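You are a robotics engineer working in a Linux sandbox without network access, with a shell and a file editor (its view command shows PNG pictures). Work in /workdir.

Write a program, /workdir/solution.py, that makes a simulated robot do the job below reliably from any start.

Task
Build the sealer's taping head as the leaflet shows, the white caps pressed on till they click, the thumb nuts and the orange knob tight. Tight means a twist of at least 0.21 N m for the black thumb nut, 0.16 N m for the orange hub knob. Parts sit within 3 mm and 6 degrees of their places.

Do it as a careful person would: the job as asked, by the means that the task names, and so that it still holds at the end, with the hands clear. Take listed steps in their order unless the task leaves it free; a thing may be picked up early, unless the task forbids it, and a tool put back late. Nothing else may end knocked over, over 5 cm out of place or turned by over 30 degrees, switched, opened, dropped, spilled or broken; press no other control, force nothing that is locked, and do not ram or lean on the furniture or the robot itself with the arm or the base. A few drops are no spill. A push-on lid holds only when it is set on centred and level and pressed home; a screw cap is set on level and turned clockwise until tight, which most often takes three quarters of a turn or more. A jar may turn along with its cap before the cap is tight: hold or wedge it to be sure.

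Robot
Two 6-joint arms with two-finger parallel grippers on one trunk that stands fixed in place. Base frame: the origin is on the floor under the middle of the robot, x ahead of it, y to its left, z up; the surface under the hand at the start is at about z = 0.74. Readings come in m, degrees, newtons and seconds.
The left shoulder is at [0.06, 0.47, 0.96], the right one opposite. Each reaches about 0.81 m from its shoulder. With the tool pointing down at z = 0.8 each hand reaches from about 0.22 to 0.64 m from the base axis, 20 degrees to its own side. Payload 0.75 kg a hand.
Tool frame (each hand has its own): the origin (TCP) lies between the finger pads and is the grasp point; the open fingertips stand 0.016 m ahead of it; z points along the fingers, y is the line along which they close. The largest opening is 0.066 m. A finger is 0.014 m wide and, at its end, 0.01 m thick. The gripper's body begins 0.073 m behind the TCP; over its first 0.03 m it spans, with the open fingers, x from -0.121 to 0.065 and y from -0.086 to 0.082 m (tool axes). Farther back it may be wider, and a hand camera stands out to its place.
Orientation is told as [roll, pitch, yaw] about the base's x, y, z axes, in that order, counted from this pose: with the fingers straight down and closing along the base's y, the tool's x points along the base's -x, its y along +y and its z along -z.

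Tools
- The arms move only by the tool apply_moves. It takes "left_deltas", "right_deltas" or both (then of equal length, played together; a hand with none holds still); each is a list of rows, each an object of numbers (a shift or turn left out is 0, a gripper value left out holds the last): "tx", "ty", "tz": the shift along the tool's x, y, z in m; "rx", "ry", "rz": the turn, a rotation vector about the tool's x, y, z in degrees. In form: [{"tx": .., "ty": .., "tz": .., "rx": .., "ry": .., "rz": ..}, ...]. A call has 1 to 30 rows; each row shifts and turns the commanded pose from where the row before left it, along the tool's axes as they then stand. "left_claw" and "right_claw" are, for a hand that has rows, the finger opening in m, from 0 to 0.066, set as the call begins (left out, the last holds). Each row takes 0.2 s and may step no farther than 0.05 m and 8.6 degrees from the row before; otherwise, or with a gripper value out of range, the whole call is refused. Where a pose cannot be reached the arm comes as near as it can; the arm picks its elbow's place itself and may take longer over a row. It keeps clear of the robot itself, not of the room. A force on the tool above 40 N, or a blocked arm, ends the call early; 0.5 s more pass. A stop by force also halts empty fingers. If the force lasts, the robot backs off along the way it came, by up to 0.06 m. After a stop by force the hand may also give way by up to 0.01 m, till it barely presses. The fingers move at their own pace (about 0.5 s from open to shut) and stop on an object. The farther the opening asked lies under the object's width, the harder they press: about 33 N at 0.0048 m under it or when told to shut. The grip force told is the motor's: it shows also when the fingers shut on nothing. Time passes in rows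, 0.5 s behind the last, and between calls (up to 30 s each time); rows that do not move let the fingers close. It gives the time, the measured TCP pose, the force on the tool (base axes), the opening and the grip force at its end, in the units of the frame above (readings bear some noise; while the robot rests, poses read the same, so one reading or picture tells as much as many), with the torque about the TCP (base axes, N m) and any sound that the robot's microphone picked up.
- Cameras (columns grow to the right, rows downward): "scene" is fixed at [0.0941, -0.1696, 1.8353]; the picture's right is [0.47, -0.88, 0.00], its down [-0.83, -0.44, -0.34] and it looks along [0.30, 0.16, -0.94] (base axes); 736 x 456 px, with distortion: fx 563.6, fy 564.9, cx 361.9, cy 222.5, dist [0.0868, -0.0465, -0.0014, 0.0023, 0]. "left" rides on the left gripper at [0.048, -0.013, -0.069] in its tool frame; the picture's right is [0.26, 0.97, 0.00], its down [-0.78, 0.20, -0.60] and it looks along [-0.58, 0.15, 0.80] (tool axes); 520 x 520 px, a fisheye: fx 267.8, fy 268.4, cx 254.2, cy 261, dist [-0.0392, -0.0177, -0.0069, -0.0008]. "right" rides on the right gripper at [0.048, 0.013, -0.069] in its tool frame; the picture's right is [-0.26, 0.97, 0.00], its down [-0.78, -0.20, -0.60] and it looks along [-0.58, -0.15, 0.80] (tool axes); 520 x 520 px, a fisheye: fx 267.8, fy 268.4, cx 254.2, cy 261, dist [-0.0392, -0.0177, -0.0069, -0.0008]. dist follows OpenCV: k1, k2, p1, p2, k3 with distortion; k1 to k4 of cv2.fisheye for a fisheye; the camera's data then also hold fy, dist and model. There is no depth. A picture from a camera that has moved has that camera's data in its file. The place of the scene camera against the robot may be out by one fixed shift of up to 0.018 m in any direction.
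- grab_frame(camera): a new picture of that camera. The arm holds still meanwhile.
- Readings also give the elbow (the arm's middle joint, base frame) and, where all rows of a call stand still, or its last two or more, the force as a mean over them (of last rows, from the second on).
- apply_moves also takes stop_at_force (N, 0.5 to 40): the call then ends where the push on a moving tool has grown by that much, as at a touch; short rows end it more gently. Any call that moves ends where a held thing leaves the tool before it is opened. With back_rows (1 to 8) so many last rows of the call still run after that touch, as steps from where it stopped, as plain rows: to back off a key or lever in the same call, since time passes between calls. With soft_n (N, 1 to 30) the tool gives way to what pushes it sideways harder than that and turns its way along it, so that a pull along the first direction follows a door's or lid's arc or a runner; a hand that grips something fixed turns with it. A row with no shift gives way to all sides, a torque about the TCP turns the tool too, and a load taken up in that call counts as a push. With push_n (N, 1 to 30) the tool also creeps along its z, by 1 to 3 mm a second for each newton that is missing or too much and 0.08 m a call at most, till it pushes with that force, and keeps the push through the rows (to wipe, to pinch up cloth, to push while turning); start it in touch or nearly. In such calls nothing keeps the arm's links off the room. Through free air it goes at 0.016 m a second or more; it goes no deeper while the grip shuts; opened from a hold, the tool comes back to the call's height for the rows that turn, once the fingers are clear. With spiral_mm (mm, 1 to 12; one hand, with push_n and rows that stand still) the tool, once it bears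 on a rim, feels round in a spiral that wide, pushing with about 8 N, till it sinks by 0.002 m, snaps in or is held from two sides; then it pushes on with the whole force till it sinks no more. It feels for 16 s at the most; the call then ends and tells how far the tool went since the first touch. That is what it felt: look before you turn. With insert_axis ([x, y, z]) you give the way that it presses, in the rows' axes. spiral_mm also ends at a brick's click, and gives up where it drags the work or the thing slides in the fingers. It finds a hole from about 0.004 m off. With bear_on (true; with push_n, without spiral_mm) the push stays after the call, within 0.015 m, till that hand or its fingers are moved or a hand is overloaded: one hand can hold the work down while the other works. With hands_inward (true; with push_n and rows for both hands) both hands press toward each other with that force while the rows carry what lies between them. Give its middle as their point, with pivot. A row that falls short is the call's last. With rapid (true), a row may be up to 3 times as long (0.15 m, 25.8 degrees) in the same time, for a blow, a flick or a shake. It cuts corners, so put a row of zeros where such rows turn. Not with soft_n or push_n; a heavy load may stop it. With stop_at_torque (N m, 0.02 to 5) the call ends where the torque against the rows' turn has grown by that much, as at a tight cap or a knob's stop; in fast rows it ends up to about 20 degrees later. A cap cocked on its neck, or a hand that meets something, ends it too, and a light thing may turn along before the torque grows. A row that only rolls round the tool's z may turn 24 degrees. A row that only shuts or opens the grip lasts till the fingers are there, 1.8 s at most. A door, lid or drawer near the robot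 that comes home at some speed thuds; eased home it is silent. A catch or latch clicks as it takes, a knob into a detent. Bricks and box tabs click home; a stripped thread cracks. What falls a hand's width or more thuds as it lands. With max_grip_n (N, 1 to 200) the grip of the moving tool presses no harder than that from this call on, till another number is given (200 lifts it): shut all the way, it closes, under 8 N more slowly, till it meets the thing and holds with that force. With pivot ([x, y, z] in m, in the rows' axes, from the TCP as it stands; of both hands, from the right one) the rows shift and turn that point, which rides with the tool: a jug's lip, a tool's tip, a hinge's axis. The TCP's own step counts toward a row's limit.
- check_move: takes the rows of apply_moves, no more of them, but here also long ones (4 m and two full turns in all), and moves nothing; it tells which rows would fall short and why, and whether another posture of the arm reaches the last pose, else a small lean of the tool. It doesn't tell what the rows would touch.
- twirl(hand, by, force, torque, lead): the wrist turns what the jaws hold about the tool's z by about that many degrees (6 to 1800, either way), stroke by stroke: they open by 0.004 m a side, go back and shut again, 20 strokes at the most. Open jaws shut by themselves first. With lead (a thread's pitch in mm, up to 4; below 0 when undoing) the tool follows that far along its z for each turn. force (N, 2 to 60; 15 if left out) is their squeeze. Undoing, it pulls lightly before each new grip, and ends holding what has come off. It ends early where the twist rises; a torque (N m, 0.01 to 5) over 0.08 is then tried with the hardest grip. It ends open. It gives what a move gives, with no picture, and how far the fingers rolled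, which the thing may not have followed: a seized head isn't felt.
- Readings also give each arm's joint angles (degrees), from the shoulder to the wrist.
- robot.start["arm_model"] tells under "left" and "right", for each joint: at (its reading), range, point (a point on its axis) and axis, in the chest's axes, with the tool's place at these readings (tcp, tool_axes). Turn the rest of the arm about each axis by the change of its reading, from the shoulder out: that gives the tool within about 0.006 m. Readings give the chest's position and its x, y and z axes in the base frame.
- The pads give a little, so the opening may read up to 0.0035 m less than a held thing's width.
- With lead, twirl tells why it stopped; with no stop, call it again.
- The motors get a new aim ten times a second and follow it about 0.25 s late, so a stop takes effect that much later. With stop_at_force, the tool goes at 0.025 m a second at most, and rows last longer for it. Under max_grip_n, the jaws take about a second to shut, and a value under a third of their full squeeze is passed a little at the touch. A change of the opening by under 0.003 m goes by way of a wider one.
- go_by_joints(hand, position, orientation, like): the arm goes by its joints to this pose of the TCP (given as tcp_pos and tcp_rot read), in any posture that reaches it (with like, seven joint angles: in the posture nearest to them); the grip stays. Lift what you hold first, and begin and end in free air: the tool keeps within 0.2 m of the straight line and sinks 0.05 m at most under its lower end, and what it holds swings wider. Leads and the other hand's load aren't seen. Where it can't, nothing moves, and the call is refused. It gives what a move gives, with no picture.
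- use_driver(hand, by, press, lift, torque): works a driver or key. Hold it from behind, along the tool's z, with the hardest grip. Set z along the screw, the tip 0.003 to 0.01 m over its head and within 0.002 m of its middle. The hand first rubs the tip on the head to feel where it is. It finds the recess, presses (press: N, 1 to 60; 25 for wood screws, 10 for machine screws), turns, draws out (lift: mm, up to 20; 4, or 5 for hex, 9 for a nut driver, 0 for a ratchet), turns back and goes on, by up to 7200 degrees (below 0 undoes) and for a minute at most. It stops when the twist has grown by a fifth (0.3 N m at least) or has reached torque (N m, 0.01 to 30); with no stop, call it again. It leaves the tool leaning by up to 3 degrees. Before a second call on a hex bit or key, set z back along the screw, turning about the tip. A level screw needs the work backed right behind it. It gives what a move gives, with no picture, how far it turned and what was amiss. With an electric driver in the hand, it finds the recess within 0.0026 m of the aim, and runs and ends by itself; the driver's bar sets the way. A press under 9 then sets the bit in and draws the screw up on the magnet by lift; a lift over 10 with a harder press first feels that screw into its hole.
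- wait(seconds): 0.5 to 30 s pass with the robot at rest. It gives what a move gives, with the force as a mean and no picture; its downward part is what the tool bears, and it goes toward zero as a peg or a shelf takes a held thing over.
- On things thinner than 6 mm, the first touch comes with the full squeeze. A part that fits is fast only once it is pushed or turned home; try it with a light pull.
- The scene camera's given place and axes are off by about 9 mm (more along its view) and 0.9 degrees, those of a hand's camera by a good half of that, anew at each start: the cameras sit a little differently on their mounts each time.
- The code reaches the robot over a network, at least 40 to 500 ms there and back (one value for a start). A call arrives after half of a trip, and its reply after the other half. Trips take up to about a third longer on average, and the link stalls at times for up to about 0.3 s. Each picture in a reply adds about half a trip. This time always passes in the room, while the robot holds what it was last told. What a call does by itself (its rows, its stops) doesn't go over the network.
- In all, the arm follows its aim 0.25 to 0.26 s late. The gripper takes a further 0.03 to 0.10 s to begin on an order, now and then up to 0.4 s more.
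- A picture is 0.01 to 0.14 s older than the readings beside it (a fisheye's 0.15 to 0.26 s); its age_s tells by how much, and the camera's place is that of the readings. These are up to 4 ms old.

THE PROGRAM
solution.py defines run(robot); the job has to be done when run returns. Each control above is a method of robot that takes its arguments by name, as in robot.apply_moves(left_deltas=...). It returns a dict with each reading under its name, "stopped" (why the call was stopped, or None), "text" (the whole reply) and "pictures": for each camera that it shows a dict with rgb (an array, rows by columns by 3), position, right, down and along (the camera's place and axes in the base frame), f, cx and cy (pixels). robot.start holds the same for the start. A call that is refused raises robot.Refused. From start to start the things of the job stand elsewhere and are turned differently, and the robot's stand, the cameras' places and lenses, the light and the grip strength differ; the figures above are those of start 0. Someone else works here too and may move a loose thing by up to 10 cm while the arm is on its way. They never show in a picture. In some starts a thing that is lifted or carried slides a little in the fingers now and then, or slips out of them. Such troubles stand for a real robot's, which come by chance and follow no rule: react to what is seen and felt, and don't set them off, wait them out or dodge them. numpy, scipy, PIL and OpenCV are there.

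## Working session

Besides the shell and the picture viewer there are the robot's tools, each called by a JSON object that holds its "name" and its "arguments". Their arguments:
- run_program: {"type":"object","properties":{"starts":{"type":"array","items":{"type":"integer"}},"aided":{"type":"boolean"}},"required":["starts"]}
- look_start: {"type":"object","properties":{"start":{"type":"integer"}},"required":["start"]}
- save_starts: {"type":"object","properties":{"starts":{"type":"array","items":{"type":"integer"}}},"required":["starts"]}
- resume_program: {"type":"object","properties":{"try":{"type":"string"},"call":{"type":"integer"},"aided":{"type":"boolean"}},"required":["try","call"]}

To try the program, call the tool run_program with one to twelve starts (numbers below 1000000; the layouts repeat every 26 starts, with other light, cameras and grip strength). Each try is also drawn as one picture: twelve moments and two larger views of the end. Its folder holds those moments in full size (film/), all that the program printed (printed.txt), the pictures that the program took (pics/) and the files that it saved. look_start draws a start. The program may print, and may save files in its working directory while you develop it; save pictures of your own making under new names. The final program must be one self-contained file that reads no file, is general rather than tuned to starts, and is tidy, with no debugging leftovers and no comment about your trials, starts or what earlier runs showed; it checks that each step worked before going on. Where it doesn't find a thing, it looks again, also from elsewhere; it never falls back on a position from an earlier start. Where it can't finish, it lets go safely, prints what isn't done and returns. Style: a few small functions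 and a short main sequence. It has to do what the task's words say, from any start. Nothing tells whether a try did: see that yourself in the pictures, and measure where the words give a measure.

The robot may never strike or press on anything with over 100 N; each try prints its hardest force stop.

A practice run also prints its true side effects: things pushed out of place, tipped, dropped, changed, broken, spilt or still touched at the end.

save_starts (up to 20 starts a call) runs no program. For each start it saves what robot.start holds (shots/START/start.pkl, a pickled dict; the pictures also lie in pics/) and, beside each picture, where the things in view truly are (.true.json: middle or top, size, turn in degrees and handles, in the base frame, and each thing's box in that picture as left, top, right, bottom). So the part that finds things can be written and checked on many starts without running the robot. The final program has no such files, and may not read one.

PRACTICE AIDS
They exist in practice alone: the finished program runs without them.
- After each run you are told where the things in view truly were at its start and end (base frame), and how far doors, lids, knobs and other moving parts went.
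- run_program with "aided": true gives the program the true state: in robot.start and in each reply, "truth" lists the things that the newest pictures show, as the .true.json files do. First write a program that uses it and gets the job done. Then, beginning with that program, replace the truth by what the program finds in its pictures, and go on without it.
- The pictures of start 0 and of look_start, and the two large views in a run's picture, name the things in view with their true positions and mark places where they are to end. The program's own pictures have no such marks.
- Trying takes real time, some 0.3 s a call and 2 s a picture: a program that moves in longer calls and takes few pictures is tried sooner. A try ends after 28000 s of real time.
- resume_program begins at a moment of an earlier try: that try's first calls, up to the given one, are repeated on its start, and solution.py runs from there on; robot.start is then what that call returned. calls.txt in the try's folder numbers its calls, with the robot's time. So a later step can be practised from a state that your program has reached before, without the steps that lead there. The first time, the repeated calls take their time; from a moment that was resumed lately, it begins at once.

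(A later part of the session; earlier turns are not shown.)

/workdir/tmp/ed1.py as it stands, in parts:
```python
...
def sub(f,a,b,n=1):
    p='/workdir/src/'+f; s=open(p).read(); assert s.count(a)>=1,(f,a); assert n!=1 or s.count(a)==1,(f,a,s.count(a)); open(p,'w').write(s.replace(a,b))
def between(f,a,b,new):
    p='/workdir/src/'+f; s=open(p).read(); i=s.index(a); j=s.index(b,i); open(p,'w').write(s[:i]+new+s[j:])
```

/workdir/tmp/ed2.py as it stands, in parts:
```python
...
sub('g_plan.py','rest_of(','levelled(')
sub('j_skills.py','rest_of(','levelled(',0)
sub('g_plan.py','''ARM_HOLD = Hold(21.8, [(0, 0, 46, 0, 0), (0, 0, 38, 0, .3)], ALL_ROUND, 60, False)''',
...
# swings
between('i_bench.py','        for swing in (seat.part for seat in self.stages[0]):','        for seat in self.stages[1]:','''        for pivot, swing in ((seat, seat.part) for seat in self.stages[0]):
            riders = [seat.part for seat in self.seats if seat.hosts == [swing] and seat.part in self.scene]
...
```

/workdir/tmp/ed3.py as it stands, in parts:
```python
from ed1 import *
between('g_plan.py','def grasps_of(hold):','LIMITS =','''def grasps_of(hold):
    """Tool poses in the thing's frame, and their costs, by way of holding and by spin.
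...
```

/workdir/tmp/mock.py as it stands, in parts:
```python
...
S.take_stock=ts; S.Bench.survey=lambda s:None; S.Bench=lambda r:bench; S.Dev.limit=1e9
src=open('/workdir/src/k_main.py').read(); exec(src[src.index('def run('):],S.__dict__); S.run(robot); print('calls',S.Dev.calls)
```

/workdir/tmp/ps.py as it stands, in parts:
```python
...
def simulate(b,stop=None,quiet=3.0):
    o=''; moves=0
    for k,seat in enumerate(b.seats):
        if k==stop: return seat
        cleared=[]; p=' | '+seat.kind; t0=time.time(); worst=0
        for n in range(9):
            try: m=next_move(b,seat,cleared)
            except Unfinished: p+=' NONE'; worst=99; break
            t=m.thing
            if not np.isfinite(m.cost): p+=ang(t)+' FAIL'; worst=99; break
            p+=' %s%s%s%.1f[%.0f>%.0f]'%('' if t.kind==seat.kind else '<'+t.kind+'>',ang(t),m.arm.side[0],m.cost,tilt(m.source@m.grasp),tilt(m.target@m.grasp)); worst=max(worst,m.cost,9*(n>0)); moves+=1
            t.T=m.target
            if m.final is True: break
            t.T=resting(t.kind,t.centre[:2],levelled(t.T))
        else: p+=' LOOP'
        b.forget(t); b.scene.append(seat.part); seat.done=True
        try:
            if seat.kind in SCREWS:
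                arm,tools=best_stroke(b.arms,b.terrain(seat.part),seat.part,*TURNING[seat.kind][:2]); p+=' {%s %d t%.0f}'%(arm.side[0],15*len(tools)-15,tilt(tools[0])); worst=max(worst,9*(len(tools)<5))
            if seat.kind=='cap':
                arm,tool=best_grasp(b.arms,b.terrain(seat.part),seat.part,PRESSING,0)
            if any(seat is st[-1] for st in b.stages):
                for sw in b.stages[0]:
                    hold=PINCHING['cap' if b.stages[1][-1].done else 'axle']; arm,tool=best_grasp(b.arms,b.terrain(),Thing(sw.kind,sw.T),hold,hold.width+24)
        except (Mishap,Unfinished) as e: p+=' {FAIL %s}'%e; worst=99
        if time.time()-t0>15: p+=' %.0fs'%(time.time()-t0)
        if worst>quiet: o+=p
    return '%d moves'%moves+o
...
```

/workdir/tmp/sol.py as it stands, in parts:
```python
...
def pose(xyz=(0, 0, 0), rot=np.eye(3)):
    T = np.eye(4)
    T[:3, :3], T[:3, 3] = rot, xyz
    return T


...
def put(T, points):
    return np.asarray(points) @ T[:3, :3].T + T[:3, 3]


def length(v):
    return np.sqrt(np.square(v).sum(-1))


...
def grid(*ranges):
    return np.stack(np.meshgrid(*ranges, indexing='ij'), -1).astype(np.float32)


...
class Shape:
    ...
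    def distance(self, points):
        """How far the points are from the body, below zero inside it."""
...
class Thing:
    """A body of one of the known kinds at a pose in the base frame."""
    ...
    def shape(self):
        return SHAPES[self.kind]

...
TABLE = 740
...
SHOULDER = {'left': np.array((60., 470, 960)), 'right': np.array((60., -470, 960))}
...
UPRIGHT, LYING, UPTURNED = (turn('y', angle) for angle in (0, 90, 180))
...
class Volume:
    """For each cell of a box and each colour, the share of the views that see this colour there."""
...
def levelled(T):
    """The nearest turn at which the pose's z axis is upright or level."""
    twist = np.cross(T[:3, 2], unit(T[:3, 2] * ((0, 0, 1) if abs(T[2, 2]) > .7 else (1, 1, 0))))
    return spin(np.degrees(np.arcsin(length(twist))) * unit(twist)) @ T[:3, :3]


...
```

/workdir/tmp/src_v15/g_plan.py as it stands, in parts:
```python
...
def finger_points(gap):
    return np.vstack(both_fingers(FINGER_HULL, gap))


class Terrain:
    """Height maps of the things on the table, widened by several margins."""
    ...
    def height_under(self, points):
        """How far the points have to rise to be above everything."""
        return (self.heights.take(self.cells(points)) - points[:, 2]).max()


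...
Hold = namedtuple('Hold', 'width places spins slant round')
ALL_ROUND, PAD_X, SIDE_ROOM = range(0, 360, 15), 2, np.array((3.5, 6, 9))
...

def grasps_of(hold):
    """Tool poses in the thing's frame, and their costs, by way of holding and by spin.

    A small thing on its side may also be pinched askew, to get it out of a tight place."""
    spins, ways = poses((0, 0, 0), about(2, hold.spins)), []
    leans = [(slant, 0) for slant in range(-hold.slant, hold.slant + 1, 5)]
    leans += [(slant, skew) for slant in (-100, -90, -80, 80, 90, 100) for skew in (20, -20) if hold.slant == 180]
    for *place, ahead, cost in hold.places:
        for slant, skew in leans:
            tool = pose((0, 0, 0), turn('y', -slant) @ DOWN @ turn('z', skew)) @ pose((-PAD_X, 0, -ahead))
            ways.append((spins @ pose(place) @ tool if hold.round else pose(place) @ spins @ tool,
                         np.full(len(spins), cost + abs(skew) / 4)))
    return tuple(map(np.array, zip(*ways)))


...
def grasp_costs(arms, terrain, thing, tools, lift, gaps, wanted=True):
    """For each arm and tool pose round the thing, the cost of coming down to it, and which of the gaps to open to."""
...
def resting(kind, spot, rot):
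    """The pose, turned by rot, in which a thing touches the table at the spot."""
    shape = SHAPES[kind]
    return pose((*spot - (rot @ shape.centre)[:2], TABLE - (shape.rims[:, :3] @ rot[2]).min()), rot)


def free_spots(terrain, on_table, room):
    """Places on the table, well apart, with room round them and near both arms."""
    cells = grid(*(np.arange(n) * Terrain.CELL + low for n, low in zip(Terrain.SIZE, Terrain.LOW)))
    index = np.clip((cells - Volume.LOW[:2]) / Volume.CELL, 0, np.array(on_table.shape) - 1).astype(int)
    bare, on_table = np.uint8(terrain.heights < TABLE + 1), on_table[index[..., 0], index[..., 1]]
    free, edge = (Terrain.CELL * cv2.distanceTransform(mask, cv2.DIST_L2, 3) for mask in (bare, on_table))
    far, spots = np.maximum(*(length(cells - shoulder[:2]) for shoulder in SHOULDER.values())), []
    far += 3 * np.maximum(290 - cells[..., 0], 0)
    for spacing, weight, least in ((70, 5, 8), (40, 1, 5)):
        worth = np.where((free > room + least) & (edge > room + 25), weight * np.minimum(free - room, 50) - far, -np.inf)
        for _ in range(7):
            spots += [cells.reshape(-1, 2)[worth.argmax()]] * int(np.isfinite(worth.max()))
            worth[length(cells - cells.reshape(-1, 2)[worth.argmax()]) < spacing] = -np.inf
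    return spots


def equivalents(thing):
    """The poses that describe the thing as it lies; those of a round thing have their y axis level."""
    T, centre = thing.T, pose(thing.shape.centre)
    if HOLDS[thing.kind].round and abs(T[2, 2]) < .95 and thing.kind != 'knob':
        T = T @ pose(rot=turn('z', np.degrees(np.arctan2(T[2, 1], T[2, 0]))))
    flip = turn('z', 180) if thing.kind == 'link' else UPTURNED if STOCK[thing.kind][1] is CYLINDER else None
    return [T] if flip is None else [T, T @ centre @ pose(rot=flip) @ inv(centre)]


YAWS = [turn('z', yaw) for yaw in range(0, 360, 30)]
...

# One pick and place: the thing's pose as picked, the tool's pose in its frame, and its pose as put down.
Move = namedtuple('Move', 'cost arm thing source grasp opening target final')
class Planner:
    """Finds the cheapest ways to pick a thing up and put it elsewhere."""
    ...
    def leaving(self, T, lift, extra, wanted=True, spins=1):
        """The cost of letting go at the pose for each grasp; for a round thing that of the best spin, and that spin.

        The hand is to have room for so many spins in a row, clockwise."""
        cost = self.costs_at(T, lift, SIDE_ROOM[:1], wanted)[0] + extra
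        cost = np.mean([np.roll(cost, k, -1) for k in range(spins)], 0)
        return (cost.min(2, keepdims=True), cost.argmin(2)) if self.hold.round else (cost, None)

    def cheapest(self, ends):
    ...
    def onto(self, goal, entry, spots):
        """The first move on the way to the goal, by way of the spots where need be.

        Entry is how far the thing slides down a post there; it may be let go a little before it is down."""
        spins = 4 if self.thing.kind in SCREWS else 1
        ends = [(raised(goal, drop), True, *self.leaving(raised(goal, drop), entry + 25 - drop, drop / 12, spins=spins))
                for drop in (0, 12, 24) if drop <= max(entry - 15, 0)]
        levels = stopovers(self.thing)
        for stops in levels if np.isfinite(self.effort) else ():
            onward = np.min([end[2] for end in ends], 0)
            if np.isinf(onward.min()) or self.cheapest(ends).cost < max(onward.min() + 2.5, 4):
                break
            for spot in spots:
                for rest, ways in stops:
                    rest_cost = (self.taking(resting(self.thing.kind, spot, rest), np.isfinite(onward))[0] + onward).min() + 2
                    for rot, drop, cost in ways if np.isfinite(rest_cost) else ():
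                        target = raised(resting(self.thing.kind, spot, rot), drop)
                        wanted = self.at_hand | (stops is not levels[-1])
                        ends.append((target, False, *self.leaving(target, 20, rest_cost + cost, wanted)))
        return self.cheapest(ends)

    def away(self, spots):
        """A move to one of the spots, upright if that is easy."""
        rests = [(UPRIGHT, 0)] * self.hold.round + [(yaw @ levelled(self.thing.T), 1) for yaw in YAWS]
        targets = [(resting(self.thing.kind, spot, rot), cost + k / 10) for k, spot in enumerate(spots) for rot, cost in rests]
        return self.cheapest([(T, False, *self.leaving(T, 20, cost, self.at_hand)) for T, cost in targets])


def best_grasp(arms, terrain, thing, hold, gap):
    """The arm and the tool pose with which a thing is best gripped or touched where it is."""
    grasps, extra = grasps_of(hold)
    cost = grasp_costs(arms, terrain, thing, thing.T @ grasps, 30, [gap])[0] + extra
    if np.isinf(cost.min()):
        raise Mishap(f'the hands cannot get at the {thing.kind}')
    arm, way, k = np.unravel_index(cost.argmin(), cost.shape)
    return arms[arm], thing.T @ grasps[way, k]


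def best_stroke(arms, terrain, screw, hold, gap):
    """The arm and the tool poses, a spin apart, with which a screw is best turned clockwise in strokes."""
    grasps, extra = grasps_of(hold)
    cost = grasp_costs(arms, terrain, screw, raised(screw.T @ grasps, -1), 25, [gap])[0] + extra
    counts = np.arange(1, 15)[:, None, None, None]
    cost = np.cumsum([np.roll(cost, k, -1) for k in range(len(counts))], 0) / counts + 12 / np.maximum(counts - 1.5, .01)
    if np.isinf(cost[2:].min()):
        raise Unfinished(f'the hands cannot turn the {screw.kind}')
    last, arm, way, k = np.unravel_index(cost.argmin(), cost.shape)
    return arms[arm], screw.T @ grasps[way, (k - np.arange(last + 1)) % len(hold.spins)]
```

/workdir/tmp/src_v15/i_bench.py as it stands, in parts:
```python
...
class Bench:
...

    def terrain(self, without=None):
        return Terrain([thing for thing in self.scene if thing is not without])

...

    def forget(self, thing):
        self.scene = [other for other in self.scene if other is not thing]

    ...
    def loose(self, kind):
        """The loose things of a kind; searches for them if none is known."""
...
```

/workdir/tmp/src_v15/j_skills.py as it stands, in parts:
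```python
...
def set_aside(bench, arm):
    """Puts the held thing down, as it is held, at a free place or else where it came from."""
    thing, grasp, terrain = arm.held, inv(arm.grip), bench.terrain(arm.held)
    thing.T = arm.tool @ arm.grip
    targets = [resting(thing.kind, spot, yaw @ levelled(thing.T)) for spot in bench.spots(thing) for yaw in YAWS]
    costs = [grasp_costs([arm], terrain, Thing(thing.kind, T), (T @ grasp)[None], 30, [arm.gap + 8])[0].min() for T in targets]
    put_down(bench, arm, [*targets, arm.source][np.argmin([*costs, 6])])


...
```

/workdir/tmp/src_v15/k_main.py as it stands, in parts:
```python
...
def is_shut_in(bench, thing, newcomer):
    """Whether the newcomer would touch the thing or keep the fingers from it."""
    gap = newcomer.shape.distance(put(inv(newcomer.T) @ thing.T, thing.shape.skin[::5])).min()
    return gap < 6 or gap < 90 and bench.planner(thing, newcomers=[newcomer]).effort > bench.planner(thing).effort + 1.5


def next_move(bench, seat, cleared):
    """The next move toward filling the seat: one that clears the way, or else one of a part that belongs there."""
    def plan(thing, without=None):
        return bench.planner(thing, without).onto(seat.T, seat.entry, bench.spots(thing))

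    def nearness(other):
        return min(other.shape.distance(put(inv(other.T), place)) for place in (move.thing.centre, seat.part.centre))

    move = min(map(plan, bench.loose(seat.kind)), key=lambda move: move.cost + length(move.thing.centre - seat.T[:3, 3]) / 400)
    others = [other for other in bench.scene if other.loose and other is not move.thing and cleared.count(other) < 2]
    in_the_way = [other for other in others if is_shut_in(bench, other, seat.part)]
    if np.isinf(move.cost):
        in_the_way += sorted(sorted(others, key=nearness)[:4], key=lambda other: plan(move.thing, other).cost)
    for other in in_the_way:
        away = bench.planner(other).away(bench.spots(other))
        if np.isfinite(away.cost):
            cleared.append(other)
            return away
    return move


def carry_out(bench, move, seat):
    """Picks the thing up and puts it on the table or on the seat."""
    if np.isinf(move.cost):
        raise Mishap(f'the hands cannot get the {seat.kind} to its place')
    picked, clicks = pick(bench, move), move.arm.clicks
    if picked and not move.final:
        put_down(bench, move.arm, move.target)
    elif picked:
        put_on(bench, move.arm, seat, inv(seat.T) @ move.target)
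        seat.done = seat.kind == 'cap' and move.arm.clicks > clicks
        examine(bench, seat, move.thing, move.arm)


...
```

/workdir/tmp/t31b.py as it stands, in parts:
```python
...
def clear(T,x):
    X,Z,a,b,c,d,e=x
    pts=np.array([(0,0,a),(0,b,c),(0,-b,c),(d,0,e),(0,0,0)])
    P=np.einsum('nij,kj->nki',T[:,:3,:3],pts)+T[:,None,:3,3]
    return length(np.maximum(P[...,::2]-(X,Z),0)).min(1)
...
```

```bash
cd /workdir/tmp; cat > ed11.py <<'E'
from ed1 import *
# ---- planner
between('g_plan.py','def free_spots(','def equivalents(','''class Spots:
    """Finds places on the table where a thing has room and the arms get at it, apart from what is to be kept clear."""
    CELL = 2 * Terrain.CELL

    def __init__(self, terrain, on_table, thing, keep_clear=()):
        self.shape = thing.shape
        self.cells = grid(*(np.arange(0, n, 2) * Terrain.CELL + low for n, low in zip(Terrain.SIZE, Terrain.LOW)))
        index = np.clip((self.cells - Volume.LOW[:2]) / Volume.CELL, 0, np.array(on_table.shape) - 1).astype(int)
        on_table = on_table[index[..., 0], index[..., 1]] * (self.cells[..., 0] < Volume.HIGH[0])
        edge = self.CELL * cv2.distanceTransform(on_table, cv2.DIST_L2, 3)
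        free = Terrain.CELL * cv2.distanceTransform(np.uint8(terrain.heights < TABLE + 1), cv2.DIST_L2, 3)[::2, ::2]
        for place in keep_clear:
            free = np.minimum(free, length(self.cells - np.float32(place[:2])) - 90)
        self.room = np.where(edge > 22, np.minimum(free, 50), 0)

    def __call__(self, rot):
        """Spots, well apart, for the thing at this turn: most of them near both arms, some near one."""
        footprint = np.rint(((self.shape.skin - self.shape.centre) @ rot.T)[:, :2] / self.CELL).astype(int)
        reach = abs(footprint).max()
        kernel = np.zeros((2 * reach + 1,) * 2, np.uint8)
        kernel[tuple((footprint + reach).T)] = 1
        room, cells, spots = cv2.erode(self.room, kernel).ravel(), self.cells.reshape(-1, 2), []
        cells, room = cells[room > 7], room[room > 7]
        left, right = (length(cells - shoulder[:2]) for shoulder in SHOULDER.values())
        both = np.maximum(left, right)
        for far, weight, count in ((both, 5, 5), (both, 1, 6), (abs(left - 450), 5, 2), (abs(right - 450), 5, 2)):
            worth = weight * room - far - 3 * np.maximum(290 - cells[:, 0], 0)
            for _ in range(count):
                apart = length(cells[:, None] - np.reshape(spots, (-1, 2))).min(1, initial=np.inf) > 25 + 8 * weight
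                spots += [cells[apart][worth[apart].argmax()]] if apart.any() else []
        return spots


''')
sub('g_plan.py','''            for spot in spots:
                for rest, ways in stops:
                    rest_cost''','''            for rest, ways in stops:
                for spot in spots(rest):
                    rest_cost''')
sub('g_plan.py','''        rests = [(UPRIGHT, 0)] * self.hold.round + [(yaw @ levelled(self.thing.T), 1) for yaw in YAWS]
        targets = [(resting(self.thing.kind, spot, rot), cost + k / 10) for k, spot in enumerate(spots) for rot, cost in rests]
        return self.cheapest([(T, False, *self.leaving(T, 20, cost, self.at_hand)) for T, cost in targets])
''','''        rests = [(UPRIGHT, 0)] * self.hold.round
        if not self.hold.round or self.thing.T[2, 2] < .95:
            rests += [(yaw @ levelled(self.thing.T), 1) for yaw in YAWS]
        targets = [(resting(self.thing.kind, spot, rot), cost + k / 10) for rot, cost in rests for k, spot in enumerate(spots(rot))]
        return self.cheapest([(T, False, *self.leaving(T, 20, cost, self.at_hand)) for T, cost in targets])

    def shove(self):
        """A move of the shut fingertips that pushes the thing to where it can be grasped."""
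        kind, T, moves = self.thing.kind, self.thing.T, [self.cheapest([])]
        skin = put(T, self.thing.shape.skin)
        tools = pose(self.thing.centre) @ grasps_of(SHOVING)[0]
        tools[..., 2, 3] = skin[:, 2].min() + 4 - (tools[..., 2, :3] @ finger_points(0).T).min(-1)
        for way in (yaw[:, 0] for yaw in YAWS):
            shifts = [pose(distance * way) for distance in np.linspace(0, 45, 5)]
            if max(self.terrain.height_under(put(shift, skin)) for shift in shifts) > 2:
                continue
            effort = Planner(self.arms, self.terrain, Thing(kind, shifts[3] @ T)).effort
            for gap in (12, 18, 24) if np.isfinite(effort) else ():
                starts = pose((((skin - self.thing.centre) @ way).min() - gap) * way) @ tools
                cost = np.mean([grasp_costs(self.arms, self.terrain, Thing(kind, shift @ T), shift @ starts, 30, [0])[0]
                                for shift in shifts], 0)
                arm, *k = np.unravel_index(cost.argmin(), cost.shape)
                moves.append(Move(cost.min() + effort + gap / 12, self.arms[arm], self.thing, T, inv(T) @ starts[tuple(k)],
                                  0, shifts[-1] @ T, False))
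        return min(moves, key=lambda move: move.cost)
''')
sub('g_plan.py','''

def grasps_of(hold):''','''SHOVING = Hold(0, [(0, 0, 0, 14, 0)], ALL_ROUND, 55, True)


def grasps_of(hold):''')
sub('g_plan.py','''# One pick and place: the thing's pose as picked, the tool's pose in its frame, and its pose as put down.''','''# One pick and place, or with no opening a shove: the thing's pose before, the tool's pose in its frame, and its pose after.''')
# ---- bench
between('i_bench.py','    def terrain(self','    def forget(','''    def terrain(self, *without):
        return Terrain([thing for thing in self.scene if thing not in without])

    def planner(self, thing, without=(), newcomers=()):
        others = [other for other in self.scene if other not in (thing, *without)]
        return Planner(self.arms, Terrain([*others, *newcomers]), thing)

    def spots(self, thing, without=(), keep_clear=()):
        """Free places for the thing on the table, away from the work."""
        taken = [other for other in self.scene + [seat.part for seat in self.seats] if other not in (thing, *without)]
        return Spots(Terrain(taken), self.on_table, thing, keep_clear)

''')
sub('j_skills.py','''    targets = [resting(thing.kind, spot, yaw @ levelled(thing.T)) for spot in bench.spots(thing) for yaw in YAWS]
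''','''    spots = bench.spots(thing)
    targets = [resting(thing.kind, spot, rot) for rot in YAWS @ levelled(thing.T) for spot in spots(rot)]
''')
between('k_main.py','def next_move(','def carry_out(','''def plan(bench, thing, seat, without=()):
    return bench.planner(thing, without).onto(seat.T, seat.entry, bench.spots(thing, without))


def blockers(bench, thing, seat, others):
    """As few of the others as have to go so that the thing can get to the seat; none if that does not help."""
    def nearness(other):
        return min(other.shape.distance(put(inv(other.T), place)) for place in (thing.centre, seat.part.centre))

    others = sorted(others, key=nearness)[:6]
    if np.isinf(plan(bench, thing, seat, others).cost):
        return []
    for spared in others[::-1]:
        rest = [other for other in others if other is not spared]
        if rest and np.isfinite(plan(bench, thing, seat, rest).cost):
            others = rest
    return others


def next_move(bench, seat, cleared):
    """The next move toward filling the seat: one that clears the way, or else one of a part that belongs there."""
    move = min((plan(bench, thing, seat) for thing in bench.loose(seat.kind)),
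               key=lambda move: move.cost + length(move.thing.centre - seat.T[:3, 3]) / 400)
    thing = move.thing
    others = [other for other in bench.scene if other.loose and other is not thing and cleared.count(other) < 2]
    in_the_way = [other for other in others if is_shut_in(bench, other, seat.part)]
    if np.isinf(move.cost):
        in_the_way += blockers(bench, thing, seat, others)
        if not in_the_way and np.isinf(bench.planner(thing).effort):
            in_the_way = [thing, *sorted(others, key=lambda other: length(other.centre - thing.centre))[:2]]
    for other in in_the_way:
        planner, spots = bench.planner(other), bench.spots(other, keep_clear=(thing.centre, seat.part.centre))
        away = planner.shove() if np.isinf(planner.effort) else planner.away(spots)
        if np.isfinite(away.cost):
            cleared.append(other)
            return away
    return move


''')
E
python3 ed11.py; cd ..; python3 build.py; cd tmp; sed -i 's/if m.final is True: break/if m.final: break\n            if m.opening==0: p+="SHOVE"/' ps.py; (timeout 550 python3 ps.py 0 3 > psA.txt 2>&1 & timeout 550 python3 ps.py 15 10 25 > psB.txt 2>&1; wait); sort -n psA.txt psB.txt | cut -c1-700
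```

```text
0 [428.  50.] 60s 28 moves | blue arm l2.9[0>0] l0.9[-20>-20] | cap <hub>r1.3[30>30] <roll>l0.0[-0>0] <hub>r0.2[10>10] <roll>l0.0[0>0] <nut>r0.4[-5>-5] <nut>(90)r3.9[-5>-5] <tube>r0.3[-0>0] <nut>l1.2[0>0] <tube>r0.4[-0>0] LOOP 23s | tube NONE | knob r3.2[31>40] {l 90 t45}
3 [479. -99.] 28s 23 moves | blue arm <red>r0.2[10>10] l2.5[0>0] r0.5[-20>-20] | link FAIL | cover l4.6[-2>5] l2.2[45>45] | roll l8.5[30>30] r4.3[40>40]
10 [480.   1.] 31s 24 moves | blue arm l5.9[40>40] r0.0[0>0] | red <cap>r3.4[-30>-30] r0.4[15>15] | tube r2.0[-0>0] l0.0[5>5] | nut r3.8[20>20] l0.8[-15>-15] {l 195 t5} | nut <hub>r1.9[20>20] r3.6[40>40] {l 135 t15} | roll FAIL
15 [ 480. -200.] 32s 25 moves | link FAIL | brass r4.5[50>50] | cover l5.4[20>20] r2.8[40>40] | nut <hub>r0.4[20>20] <roll>r3.6[35>35] <hub>l0.0[0>0] <knob>r0.0[0>0] <knob>r0.0[0>0] <roll>r1.3[0>0](50) FAIL {r 195 t0}
25 [ 479. -101.] 36s 28 moves | blue arm l4.1[-30>-30] r0.1[5>5] | link FAIL | tube <roll>r5.1[45>45] <hub>r1.9[25>25] <cover>l1.5[10>10] <cover>l1.5[20>20] <roll>l0.0[0>0] <nut>r1.0[15>15] <nut>l0.1[0>0] <nut>r2.0[-10>-10] <nut>l0.3[5>5] LOOP 16s | cover l6.2[-30>-30] l2.9[40>40] | nut NONE {r 195 t0} | roll r4.7[40>40]
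```

```bash
cd /workdir; ls; wc -l src/*.py; cat build.py
```

```text
build.py
dev
ex1.py
ex2.py
ex3.py
ex4.py
lg.sh
lib0.py
ov.sh
pics
runs
shots
so.sh
solution.py
src
start0
tmp
   192 src/a_base.py
    60 src/b_parts.py
   226 src/c_view.py
    60 src/d_hand.py
   103 src/e_kinematics.py
   222 src/f_find.py
   342 src/g_plan.py
   253 src/h_arm.py
   206 src/i_bench.py
   255 src/j_skills.py
   127 src/k_main.py
  2046 total
import glob,sys,pickle
src=''.join(open(f).read() for f in sorted(glob.glob('/workdir/src/*.py')))
open('/workdir/tmp/sol.py','w').write(src)
if len(sys.argv)>1:
    extra=''.join('\n\n'+open('/workdir/dev/'+a+'.py').read() for a in sys.argv[1:] if a!='final')
    if 'FINGERPRINTS' in extra:
        F={tuple(pickle.load(open(f,'rb'))['left_tcp_pos']):int(f.split('/')[-2]) for f in glob.glob('/workdir/shots/*/start.pkl')}
        extra=extra.replace('FINGERPRINTS',repr(F))
    open('/workdir/solution.py','w').write(src+extra)
```

```bash
cd /workdir; cat src/g_plan.py
```

```text
# ---------------------------------------------------------------- planning

def raised(T, height):
    return pose((0, 0, height)) @ T


def yaw_of(T):
    return np.degrees(np.arctan2(T[1, 0], T[0, 0]))


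def box(x, y, z, step):
    """Points on the faces of a box with these ranges."""
    points = grid(*(np.linspace(a, b, int(np.ceil((b - a) / step)) + 1) for a, b in (x, y, z))).reshape(-1, 3)
    return points[((points == points.min(0)) | (points == points.max(0))).any(1)]


BODY = np.vstack([box((-30, 25), (-80, 80), (-110, -73), 13), box((-121, -30), (-26, 26), (-130, -85), 14),
                  box((25, 65), (-24, 24), (-84, -64), 11), box((-33, 33), (-33, 33), (-230, -110), 22)])
FINGER_HULL = np.vstack([
    box((np.interp(z, (-54, -35, 0, 16), (-26, -19, -7, -6)), np.interp(z, (-54, -35, 0, 16), (28, 19, 12, 9))),
        (0, np.interp(z, (-54, -35, 0), (27, 23, 10))), (z, z), 5.1 if z > -20 else 9)
    for z in (16.3, 11, 5, -1, -8, -16, -25, -35, -48, -62)])


def finger_points(gap):
    return np.vstack(both_fingers(FINGER_HULL, gap))


class Terrain:
    """Height maps of the things on the table, widened by several margins."""
    CELL, LOW, SIZE = 2, (60, -900), (470, 900)

    def __init__(self, things):
        self.heights = self.drawn(things)
        self.for_fingers = self.widened(self.heights, (2, 1), (4, 2), (6, 2))
        self.for_body = self.widened(self.heights, (6, 3), (10, 7), (16, 15))

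    def cells(self, points):
        row, column = (np.clip((points[..., k] - self.LOW[k]) / self.CELL, 0, self.SIZE[k] - 1).astype(np.int32) for k in (0, 1))
        return row * self.SIZE[1] + column

    def drawn(self, things):
        heights = np.full(self.SIZE, TABLE, np.float32)
        for thing in things:
            points = put(thing.T, thing.shape.skin).astype(np.float32)
            np.maximum.at(heights.ravel(), self.cells(points), points[:, 2])
        return heights

    def widened(self, heights, *margins):
        discs = (cv2.getStructuringElement(cv2.MORPH_ELLIPSE, (2 * wide // self.CELL + 1,) * 2) for wide, _ in margins)
        return [cv2.dilate(heights, disc) + high for disc, (_, high) in zip(discs, margins)]

    def depths(self, tools, points, *maps):
        """For each stack of maps, each tool pose and each map, how deep the tool's points reach into it."""
        tools = tools.astype(np.float32)
        points = tools[:, :3, :3] @ points.T.astype(np.float32) + tools[:, :3, 3:]
        cells = self.cells(np.swapaxes(points, 1, 2))
        return [np.stack([(layer.take(cells) - points[:, 2]).max(1) for layer in stack], 1) for stack in maps]

    def squeeze(self, maps, itself, tools, points):
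        """A cost for each tool pose: none if it keeps the widest margin, infinite if not even the narrowest."""
        depth = np.maximum(*self.depths(tools, points, maps, [itself]))
        return np.array((np.inf, 1, .3, 0))[(depth <= 0).sum(1)]

    def lift(self, tools, points):
        """How far each tool pose has to rise for its points to pass well over everything, wherever it may stand now."""
        return self.depths(tools, points, [np.maximum(self.for_body[-1], TABLE + 72)])[0][:, 0]

    def height_under(self, points):
        """How far the points have to rise to be above everything."""
        return (self.heights.take(self.cells(points)) - points[:, 2]).max()


# How a kind is held: its width, the places (x, y, z) with how far ahead of the TCP each lies and a cost, the turns
# of the hand about the thing's axis, its greatest slant to that axis, and whether it may be put down at any yaw.
Hold = namedtuple('Hold', 'width places spins slant round')
ALL_ROUND, PAD_X, SIDE_ROOM = range(0, 360, 15), 2, np.array((3.5, 6, 9))


def cylinder_hold(width, top):
    return Hold(width, [(0, 0, top - down, ahead, cost) for down, ahead, cost in (
        (18, 0, 0), (10, 0, .15), (2, 0, .5), (14, 6, .3), (14, 10, .5), (14, 13, .8), (5, 11, 1.2))], ALL_ROUND, 80, True)


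def head_hold(width, middle):
    return Hold(width, [(0, 0, middle + up, ahead, cost) for up, ahead, cost in (
        (0, 6, 0), (0, 9, .15), (0, 12, .5), (2, 12, .8), (-2, 12, .8), (2, 14, 1.3), (-2, 14, 1.3))], ALL_ROUND, 180, True)


ARM_HOLD = Hold(21.8, [(0, 0, 46, 0, 0), (0, 0, 38, 0, .3), (0, 0, 44, 9, .8)], ALL_ROUND, 90, False)
HOLDS = {
    'black arm': ARM_HOLD, 'blue arm': ARM_HOLD,
    'link': Hold(17.8, [(x, 0, 4.4, ahead, abs(x) / 60 + ahead / 20) for x in range(-50, 51, 10) for ahead in (5, 9, 12)],
                 (0, 180), 50, False),
    'cover': Hold(21.8, [(10, 0, 24, 0, 0), (10, 0, 24, 4, .3)], ALL_ROUND, 50, False),
    'roll': Hold(24, [(0, side * 46, z, 0, cost) for side in (1, -1) for z, cost in ((38, 0), (43, .3), (47, .8))],
                 ALL_ROUND, 50, True),
    'hub': Hold(21.8, [(0, 0, 56, 8, 0), (0, 0, 56, 11, .3)], ALL_ROUND, 60, True),
    'red roller': cylinder_hold(48, 50), 'black roller': cylinder_hold(48, 50), 'brass roller': cylinder_hold(27.6, 53),
    'white roller': cylinder_hold(23.8, 54), 'tube': cylinder_hold(15.8, 60),
    'knob': head_hold(35.2, 13), 'nut': head_hold(27.2, 11), 'cap': head_hold(17.8, 6.5)}
SHOVING = Hold(0, [(0, 0, 0, 14, 0)], ALL_ROUND, 55, True)


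def grasps_of(hold):
    """Tool poses in the thing's frame, and their costs, by way of holding and by spin.

    A small thing on its side may also be pinched askew, to get it out of a tight place."""
    spins, ways = poses((0, 0, 0), about(2, hold.spins)), []
    leans = [(slant, 0) for slant in range(-hold.slant, hold.slant + 1, 5)]
    leans += [(slant, skew) for slant in (-100, -90, -80, 80, 90, 100) for skew in (20, -20) if hold.slant == 180]
    for *place, ahead, cost in hold.places:
        for slant, skew in leans:
            tool = pose((0, 0, 0), turn('y', -slant) @ DOWN @ turn('z', skew)) @ pose((-PAD_X, 0, -ahead))
            ways.append((spins @ pose(place) @ tool if hold.round else pose(place) @ spins @ tool,
                         np.full(len(spins), cost + abs(skew) / 4)))
    return tuple(map(np.array, zip(*ways)))


LIMITS = np.array([(-120, 120), (-90, 69), (34, 170), (-110, 110), (12, 120), (-168, 168)])
TRUNK_EDGE, TRUNK_PROBES = (170, 825), np.array([(0, 0, 0), (0, 25, -80), (0, -25, -80), (-65, 0, -100), (0, 0, -150)])


def strain(arm, tools):
    """A cost for each tool pose that grows near the joints' limits and the trunk, and is infinite beyond them."""
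    q = arm.model.joints(tools)
    room = np.minimum(q - LIMITS[:, 0], LIMITS[:, 1] - q)
    cost = np.where(room.min(-1) < 0, np.inf, .7 * (ramp(room, 18, 0) ** 2).sum(-1))
    near = np.isfinite(cost) & (tools[:, 0, 3] < 400)
    read = tool_of(arm.side, q[near])
    points = TRUNK_PROBES @ np.swapaxes(read[:, :3, :3], 1, 2) + read[:, None, :3, 3]
    gap = length(np.maximum(points[..., ::2] - TRUNK_EDGE, 0)).min(1)
    cost[near] += np.where(gap < 75, np.inf, ramp(gap, 95, 75))
    return cost


def grasp_costs(arms, terrain, thing, tools, lift, gaps, wanted=True):
    """For each arm and tool pose round the thing, the cost of coming down to it, and which of the gaps to open to."""
    tilt, skew = np.degrees(np.arccos(np.clip(-tools[..., 2, 2], -1, 1))), abs(tools[..., 2, 1])
    cost = np.where((tilt < 85) & (skew < .3) & wanted, (tilt / 45) ** 2 + 3 * skew, np.inf)
    cost, opening = np.broadcast_to(cost, (len(arms), *tilt.shape)).copy(), np.zeros(tilt.shape)
    for arm, costs in zip(arms, cost):
        for height, weight in ((0, 1), (lift, .25)):
            possible = np.isfinite(costs)
            costs[possible] += weight * strain(arm, raised(tools[possible], height))
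        for bad in arm.bad_poses:
            alike = ramp((tools[..., :3, :3] * bad[:3, :3]).sum((-1, -2)), 2.4, 3)
            costs += 1.2 * alike * (length(tools[..., :2, 3] - bad[:2, 3]) < 30)
    itself, gaps = terrain.drawn([thing]), np.array(gaps, float)
    possible = np.isfinite(cost).any(0)
    cost[:, possible] += terrain.squeeze(terrain.for_body, itself + 3, tools[possible], BODY)
    possible = np.isfinite(cost).any(0)
    fingers = [terrain.squeeze(terrain.for_fingers, itself, tools[possible], finger_points(gap)) for gap in gaps]
    fingers = np.maximum.accumulate(fingers) + (gaps[-1] - gaps[:, None]) / 18
    cost[:, possible] += fingers.min(0)
    opening[possible] = gaps[fingers.argmin(0)]
    return cost, opening


def resting(kind, spot, rot):
    """The pose, turned by rot, in which a thing touches the table at the spot."""
    shape = SHAPES[kind]
    return pose((*spot - (rot @ shape.centre)[:2], TABLE - (shape.rims[:, :3] @ rot[2]).min()), rot)


class Spots:
    """Finds places on the table where a thing has room and the arms get at it, apart from what is to be kept clear."""
    CELL = 2 * Terrain.CELL

    def __init__(self, terrain, on_table, thing, keep_clear=()):
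        self.shape = thing.shape
        self.cells = grid(*(np.arange(0, n, 2) * Terrain.CELL + low for n, low in zip(Terrain.SIZE, Terrain.LOW)))
        index = np.clip((self.cells - Volume.LOW[:2]) / Volume.CELL, 0, np.array(on_table.shape) - 1).astype(int)
        on_table = on_table[index[..., 0], index[..., 1]] * (self.cells[..., 0] < Volume.HIGH[0])
        edge = self.CELL * cv2.distanceTransform(on_table, cv2.DIST_L2, 3)
        free = Terrain.CELL * cv2.distanceTransform(np.uint8(terrain.heights < TABLE + 1), cv2.DIST_L2, 3)[::2, ::2]
        for place in keep_clear:
            free = np.minimum(free, length(self.cells - np.float32(place[:2])) - 90)
        self.room = np.where(edge > 22, np.minimum(free, 50), 0)

    def __call__(self, rot):
        """Spots, well apart, for the thing at this turn: most of them near both arms, some near one."""
        footprint = np.rint(((self.shape.skin - self.shape.centre) @ rot.T)[:, :2] / self.CELL).astype(int)
        reach = abs(footprint).max()
        kernel = np.zeros((2 * reach + 1,) * 2, np.uint8)
        kernel[tuple((footprint + reach).T)] = 1
        room, cells, spots = cv2.erode(self.room, kernel).ravel(), self.cells.reshape(-1, 2), []
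        cells, room = cells[room > 7], room[room > 7]
        left, right = (length(cells - shoulder[:2]) for shoulder in SHOULDER.values())
        both = np.maximum(left, right)
        for far, weight, count in ((both, 5, 5), (both, 1, 6), (abs(left - 450), 5, 2), (abs(right - 450), 5, 2)):
            worth = weight * room - far - 3 * np.maximum(290 - cells[:, 0], 0)
            for _ in range(count):
                apart = length(cells[:, None] - np.reshape(spots, (-1, 2))).min(1, initial=np.inf) > 25 + 8 * weight
                spots += [cells[apart][worth[apart].argmax()]] if apart.any() else []
        return spots


def equivalents(thing):
    """The poses that describe the thing as it lies; those of a round thing have their y axis level."""
    T, centre = thing.T, pose(thing.shape.centre)
    if HOLDS[thing.kind].round and abs(T[2, 2]) < .95 and thing.kind != 'knob':
        T = T @ pose(rot=turn('z', np.degrees(np.arctan2(T[2, 1], T[2, 0]))))
    flip = turn('z', 180) if thing.kind == 'link' else UPTURNED if STOCK[thing.kind][1] is CYLINDER else None
    return [T] if flip is None else [T, T @ centre @ pose(rot=flip) @ inv(centre)]


YAWS = [turn('z', yaw) for yaw in range(0, 360, 30)]


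def stopovers(thing):
    """Ways to put a thing down and take it anew; later lists lead to earlier ones.

    Each is its turn at rest, with the turns and heights at which it may be let go for that and their costs."""
    hold, upness = HOLDS[thing.kind], thing.T[2, 2]
    stops = [[(yaw, [(yaw, 0, 0)]) for yaw in YAWS[:1 if hold.round else None]]]
    if 60 < hold.slant < 180 and abs(upness) < .9:
        lying = LYING if hold.round else levelled(thing.T)
        stops.append([(yaw @ lying, [(yaw @ lying, 0, 0)]) for yaw in YAWS])
    if hold.slant == 180 and upness < .9:
        stops.append([(UPRIGHT, [(yaw @ turn('y', 20), 2, 1) for yaw in YAWS])])
        stops.append([(yaw @ LYING, [(yaw @ turn('y', angle), drop, cost) for angle, drop, cost in (
            (90, 0, 0), (100, 1, .3), (107, 3, 1.3))]) for yaw in YAWS])
        stops += [[(UPTURNED, [(UPTURNED, 0, 0)])]] * int(upness < -.7)
    return stops


# One pick and place, or with no opening a shove: the thing's pose before, the tool's pose in its frame, and its pose after.
Move = namedtuple('Move', 'cost arm thing source grasp opening target final')


class Planner:
    """Finds the cheapest ways to pick a thing up and put it elsewhere."""

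    def __init__(self, arms, terrain, thing):
        self.arms, self.terrain, self.thing, self.hold = arms, terrain, thing, HOLDS[thing.kind]
        self.grasps, self.costs = grasps_of(self.hold)
        spins = np.array(self.hold.spins)
        self.costs += 3 * (spins % 60 != 30) * (thing.kind == 'knob') + 1.5 * np.cos(np.radians(spins)) ** 2 * ('arm' in thing.kind)
        self.sources = [(T, *self.taking(T)) for T in equivalents(thing)]
        self.effort = min(source[1].min() for source in self.sources)
        possible = np.isfinite([source[1] for source in self.sources]).any(0)
        self.at_hand = possible.any(2, keepdims=True) if self.hold.round else possible

    def costs_at(self, T, lift, side_room, wanted):
        gaps = self.hold.width + 2 * side_room
        return grasp_costs(self.arms, self.terrain, Thing(self.thing.kind, T), T @ self.grasps, lift, gaps, wanted)

    def taking(self, T, wanted=True):
        cost, opening = self.costs_at(T, 30, SIDE_ROOM, wanted)
        return cost + self.costs, opening

    def leaving(self, T, lift, extra, wanted=True, spins=1):
        """The cost of letting go at the pose for each grasp; for a round thing that of the best spin, and that spin.

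        The hand is to have room for so many spins in a row, clockwise."""
        cost = self.costs_at(T, lift, SIDE_ROOM[:1], wanted)[0] + extra
        cost = np.mean([np.roll(cost, k, -1) for k in range(spins)], 0)
        return (cost.min(2, keepdims=True), cost.argmin(2)) if self.hold.round else (cost, None)

    def cheapest(self, ends):
        moves = [Move(np.inf, None, self.thing, *[None] * 5)]
        for source, cost, opening in self.sources:
            for target, final, onward, spins in ends:
                arm, way, k = index = np.unravel_index(np.argmin(cost + onward), cost.shape)
                yaw = 0 if spins is None else self.hold.spins[spins[arm, way]] - self.hold.spins[k]
                moves.append(Move((cost + onward)[index], self.arms[arm], self.thing, source, self.grasps[way, k],
                                  opening[way, k], target @ pose(rot=turn('z', yaw)), final))
        return min(moves, key=lambda move: move.cost)

    def onto(self, goal, entry, spots):
        """The first move on the way to the goal, by way of the spots where need be.

        Entry is how far the thing slides down a post there; it may be let go a little before it is down."""
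        spins = 4 if self.thing.kind in SCREWS else 1
        ends = [(raised(goal, drop), True, *self.leaving(raised(goal, drop), entry + 25 - drop, drop / 12, spins=spins))
                for drop in (0, 12, 24) if drop <= max(entry - 15, 0)]
        levels = stopovers(self.thing)
        for stops in levels if np.isfinite(self.effort) else ():
            onward = np.min([end[2] for end in ends], 0)
            if np.isinf(onward.min()) or self.cheapest(ends).cost < max(onward.min() + 2.5, 4):
                break
            for rest, ways in stops:
                for spot in spots(rest):
                    rest_cost = (self.taking(resting(self.thing.kind, spot, rest), np.isfinite(onward))[0] + onward).min() + 2
                    for rot, drop, cost in ways if np.isfinite(rest_cost) else ():
                        target = raised(resting(self.thing.kind, spot, rot), drop)
                        wanted = self.at_hand | (stops is not levels[-1])
                        ends.append((target, False, *self.leaving(target, 20, rest_cost + cost, wanted)))
        return self.cheapest(ends)

    def away(self, spots):
        """A move to one of the spots, upright if that is easy."""
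        rests = [(UPRIGHT, 0)] * self.hold.round
        if not self.hold.round or self.thing.T[2, 2] < .95:
            rests += [(yaw @ levelled(self.thing.T), 1) for yaw in YAWS]
        targets = [(resting(self.thing.kind, spot, rot), cost + k / 10) for rot, cost in rests for k, spot in enumerate(spots(rot))]
        return self.cheapest([(T, False, *self.leaving(T, 20, cost, self.at_hand)) for T, cost in targets])

    def shove(self):
        """A move of the shut fingertips that pushes the thing to where it can be grasped."""
        kind, T, moves = self.thing.kind, self.thing.T, [self.cheapest([])]
        skin = put(T, self.thing.shape.skin)
        tools = pose(self.thing.centre) @ grasps_of(SHOVING)[0]
        tools[..., 2, 3] = skin[:, 2].min() + 4 - (tools[..., 2, :3] @ finger_points(0).T).min(-1)
        for way in (yaw[:, 0] for yaw in YAWS):
            shifts = [pose(distance * way) for distance in np.linspace(0, 45, 5)]
            if max(self.terrain.height_under(put(shift, skin)) for shift in shifts) > 2:
                continue
            effort = Planner(self.arms, self.terrain, Thing(kind, shifts[3] @ T)).effort
            for gap in (12, 18, 24) if np.isfinite(effort) else ():
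                starts = pose((((skin - self.thing.centre) @ way).min() - gap) * way) @ tools
                cost = np.mean([grasp_costs(self.arms, self.terrain, Thing(kind, shift @ T), shift @ starts, 30, [0])[0]
                                for shift in shifts], 0)
                arm, *k = np.unravel_index(cost.argmin(), cost.shape)
                moves.append(Move(cost.min() + effort + gap / 12, self.arms[arm], self.thing, T, inv(T) @ starts[tuple(k)],
                                  0, shifts[-1] @ T, False))
        return min(moves, key=lambda move: move.cost)


def best_grasp(arms, terrain, thing, hold, gap):
    """The arm and the tool pose with which a thing is best gripped or touched where it is."""
    grasps, extra = grasps_of(hold)
    cost = grasp_costs(arms, terrain, thing, thing.T @ grasps, 30, [gap])[0] + extra
    if np.isinf(cost.min()):
        raise Mishap(f'the hands cannot get at the {thing.kind}')
    arm, way, k = np.unravel_index(cost.argmin(), cost.shape)
    return arms[arm], thing.T @ grasps[way, k]


def best_stroke(arms, terrain, screw, hold, gap):
    """The arm and the tool poses, a spin apart, with which a screw is best turned clockwise in strokes."""
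    grasps, extra = grasps_of(hold)
    cost = grasp_costs(arms, terrain, screw, raised(screw.T @ grasps, -1), 25, [gap])[0] + extra
    counts = np.arange(1, 15)[:, None, None, None]
    cost = np.cumsum([np.roll(cost, k, -1) for k in range(len(counts))], 0) / counts + 12 / np.maximum(counts - 1.5, .01)
    if np.isinf(cost[2:].min()):
        raise Unfinished(f'the hands cannot turn the {screw.kind}')
    last, arm, way, k = np.unravel_index(cost.argmin(), cost.shape)
    return arms[arm], screw.T @ grasps[way, (k - np.arange(last + 1)) % len(hold.spins)]
```

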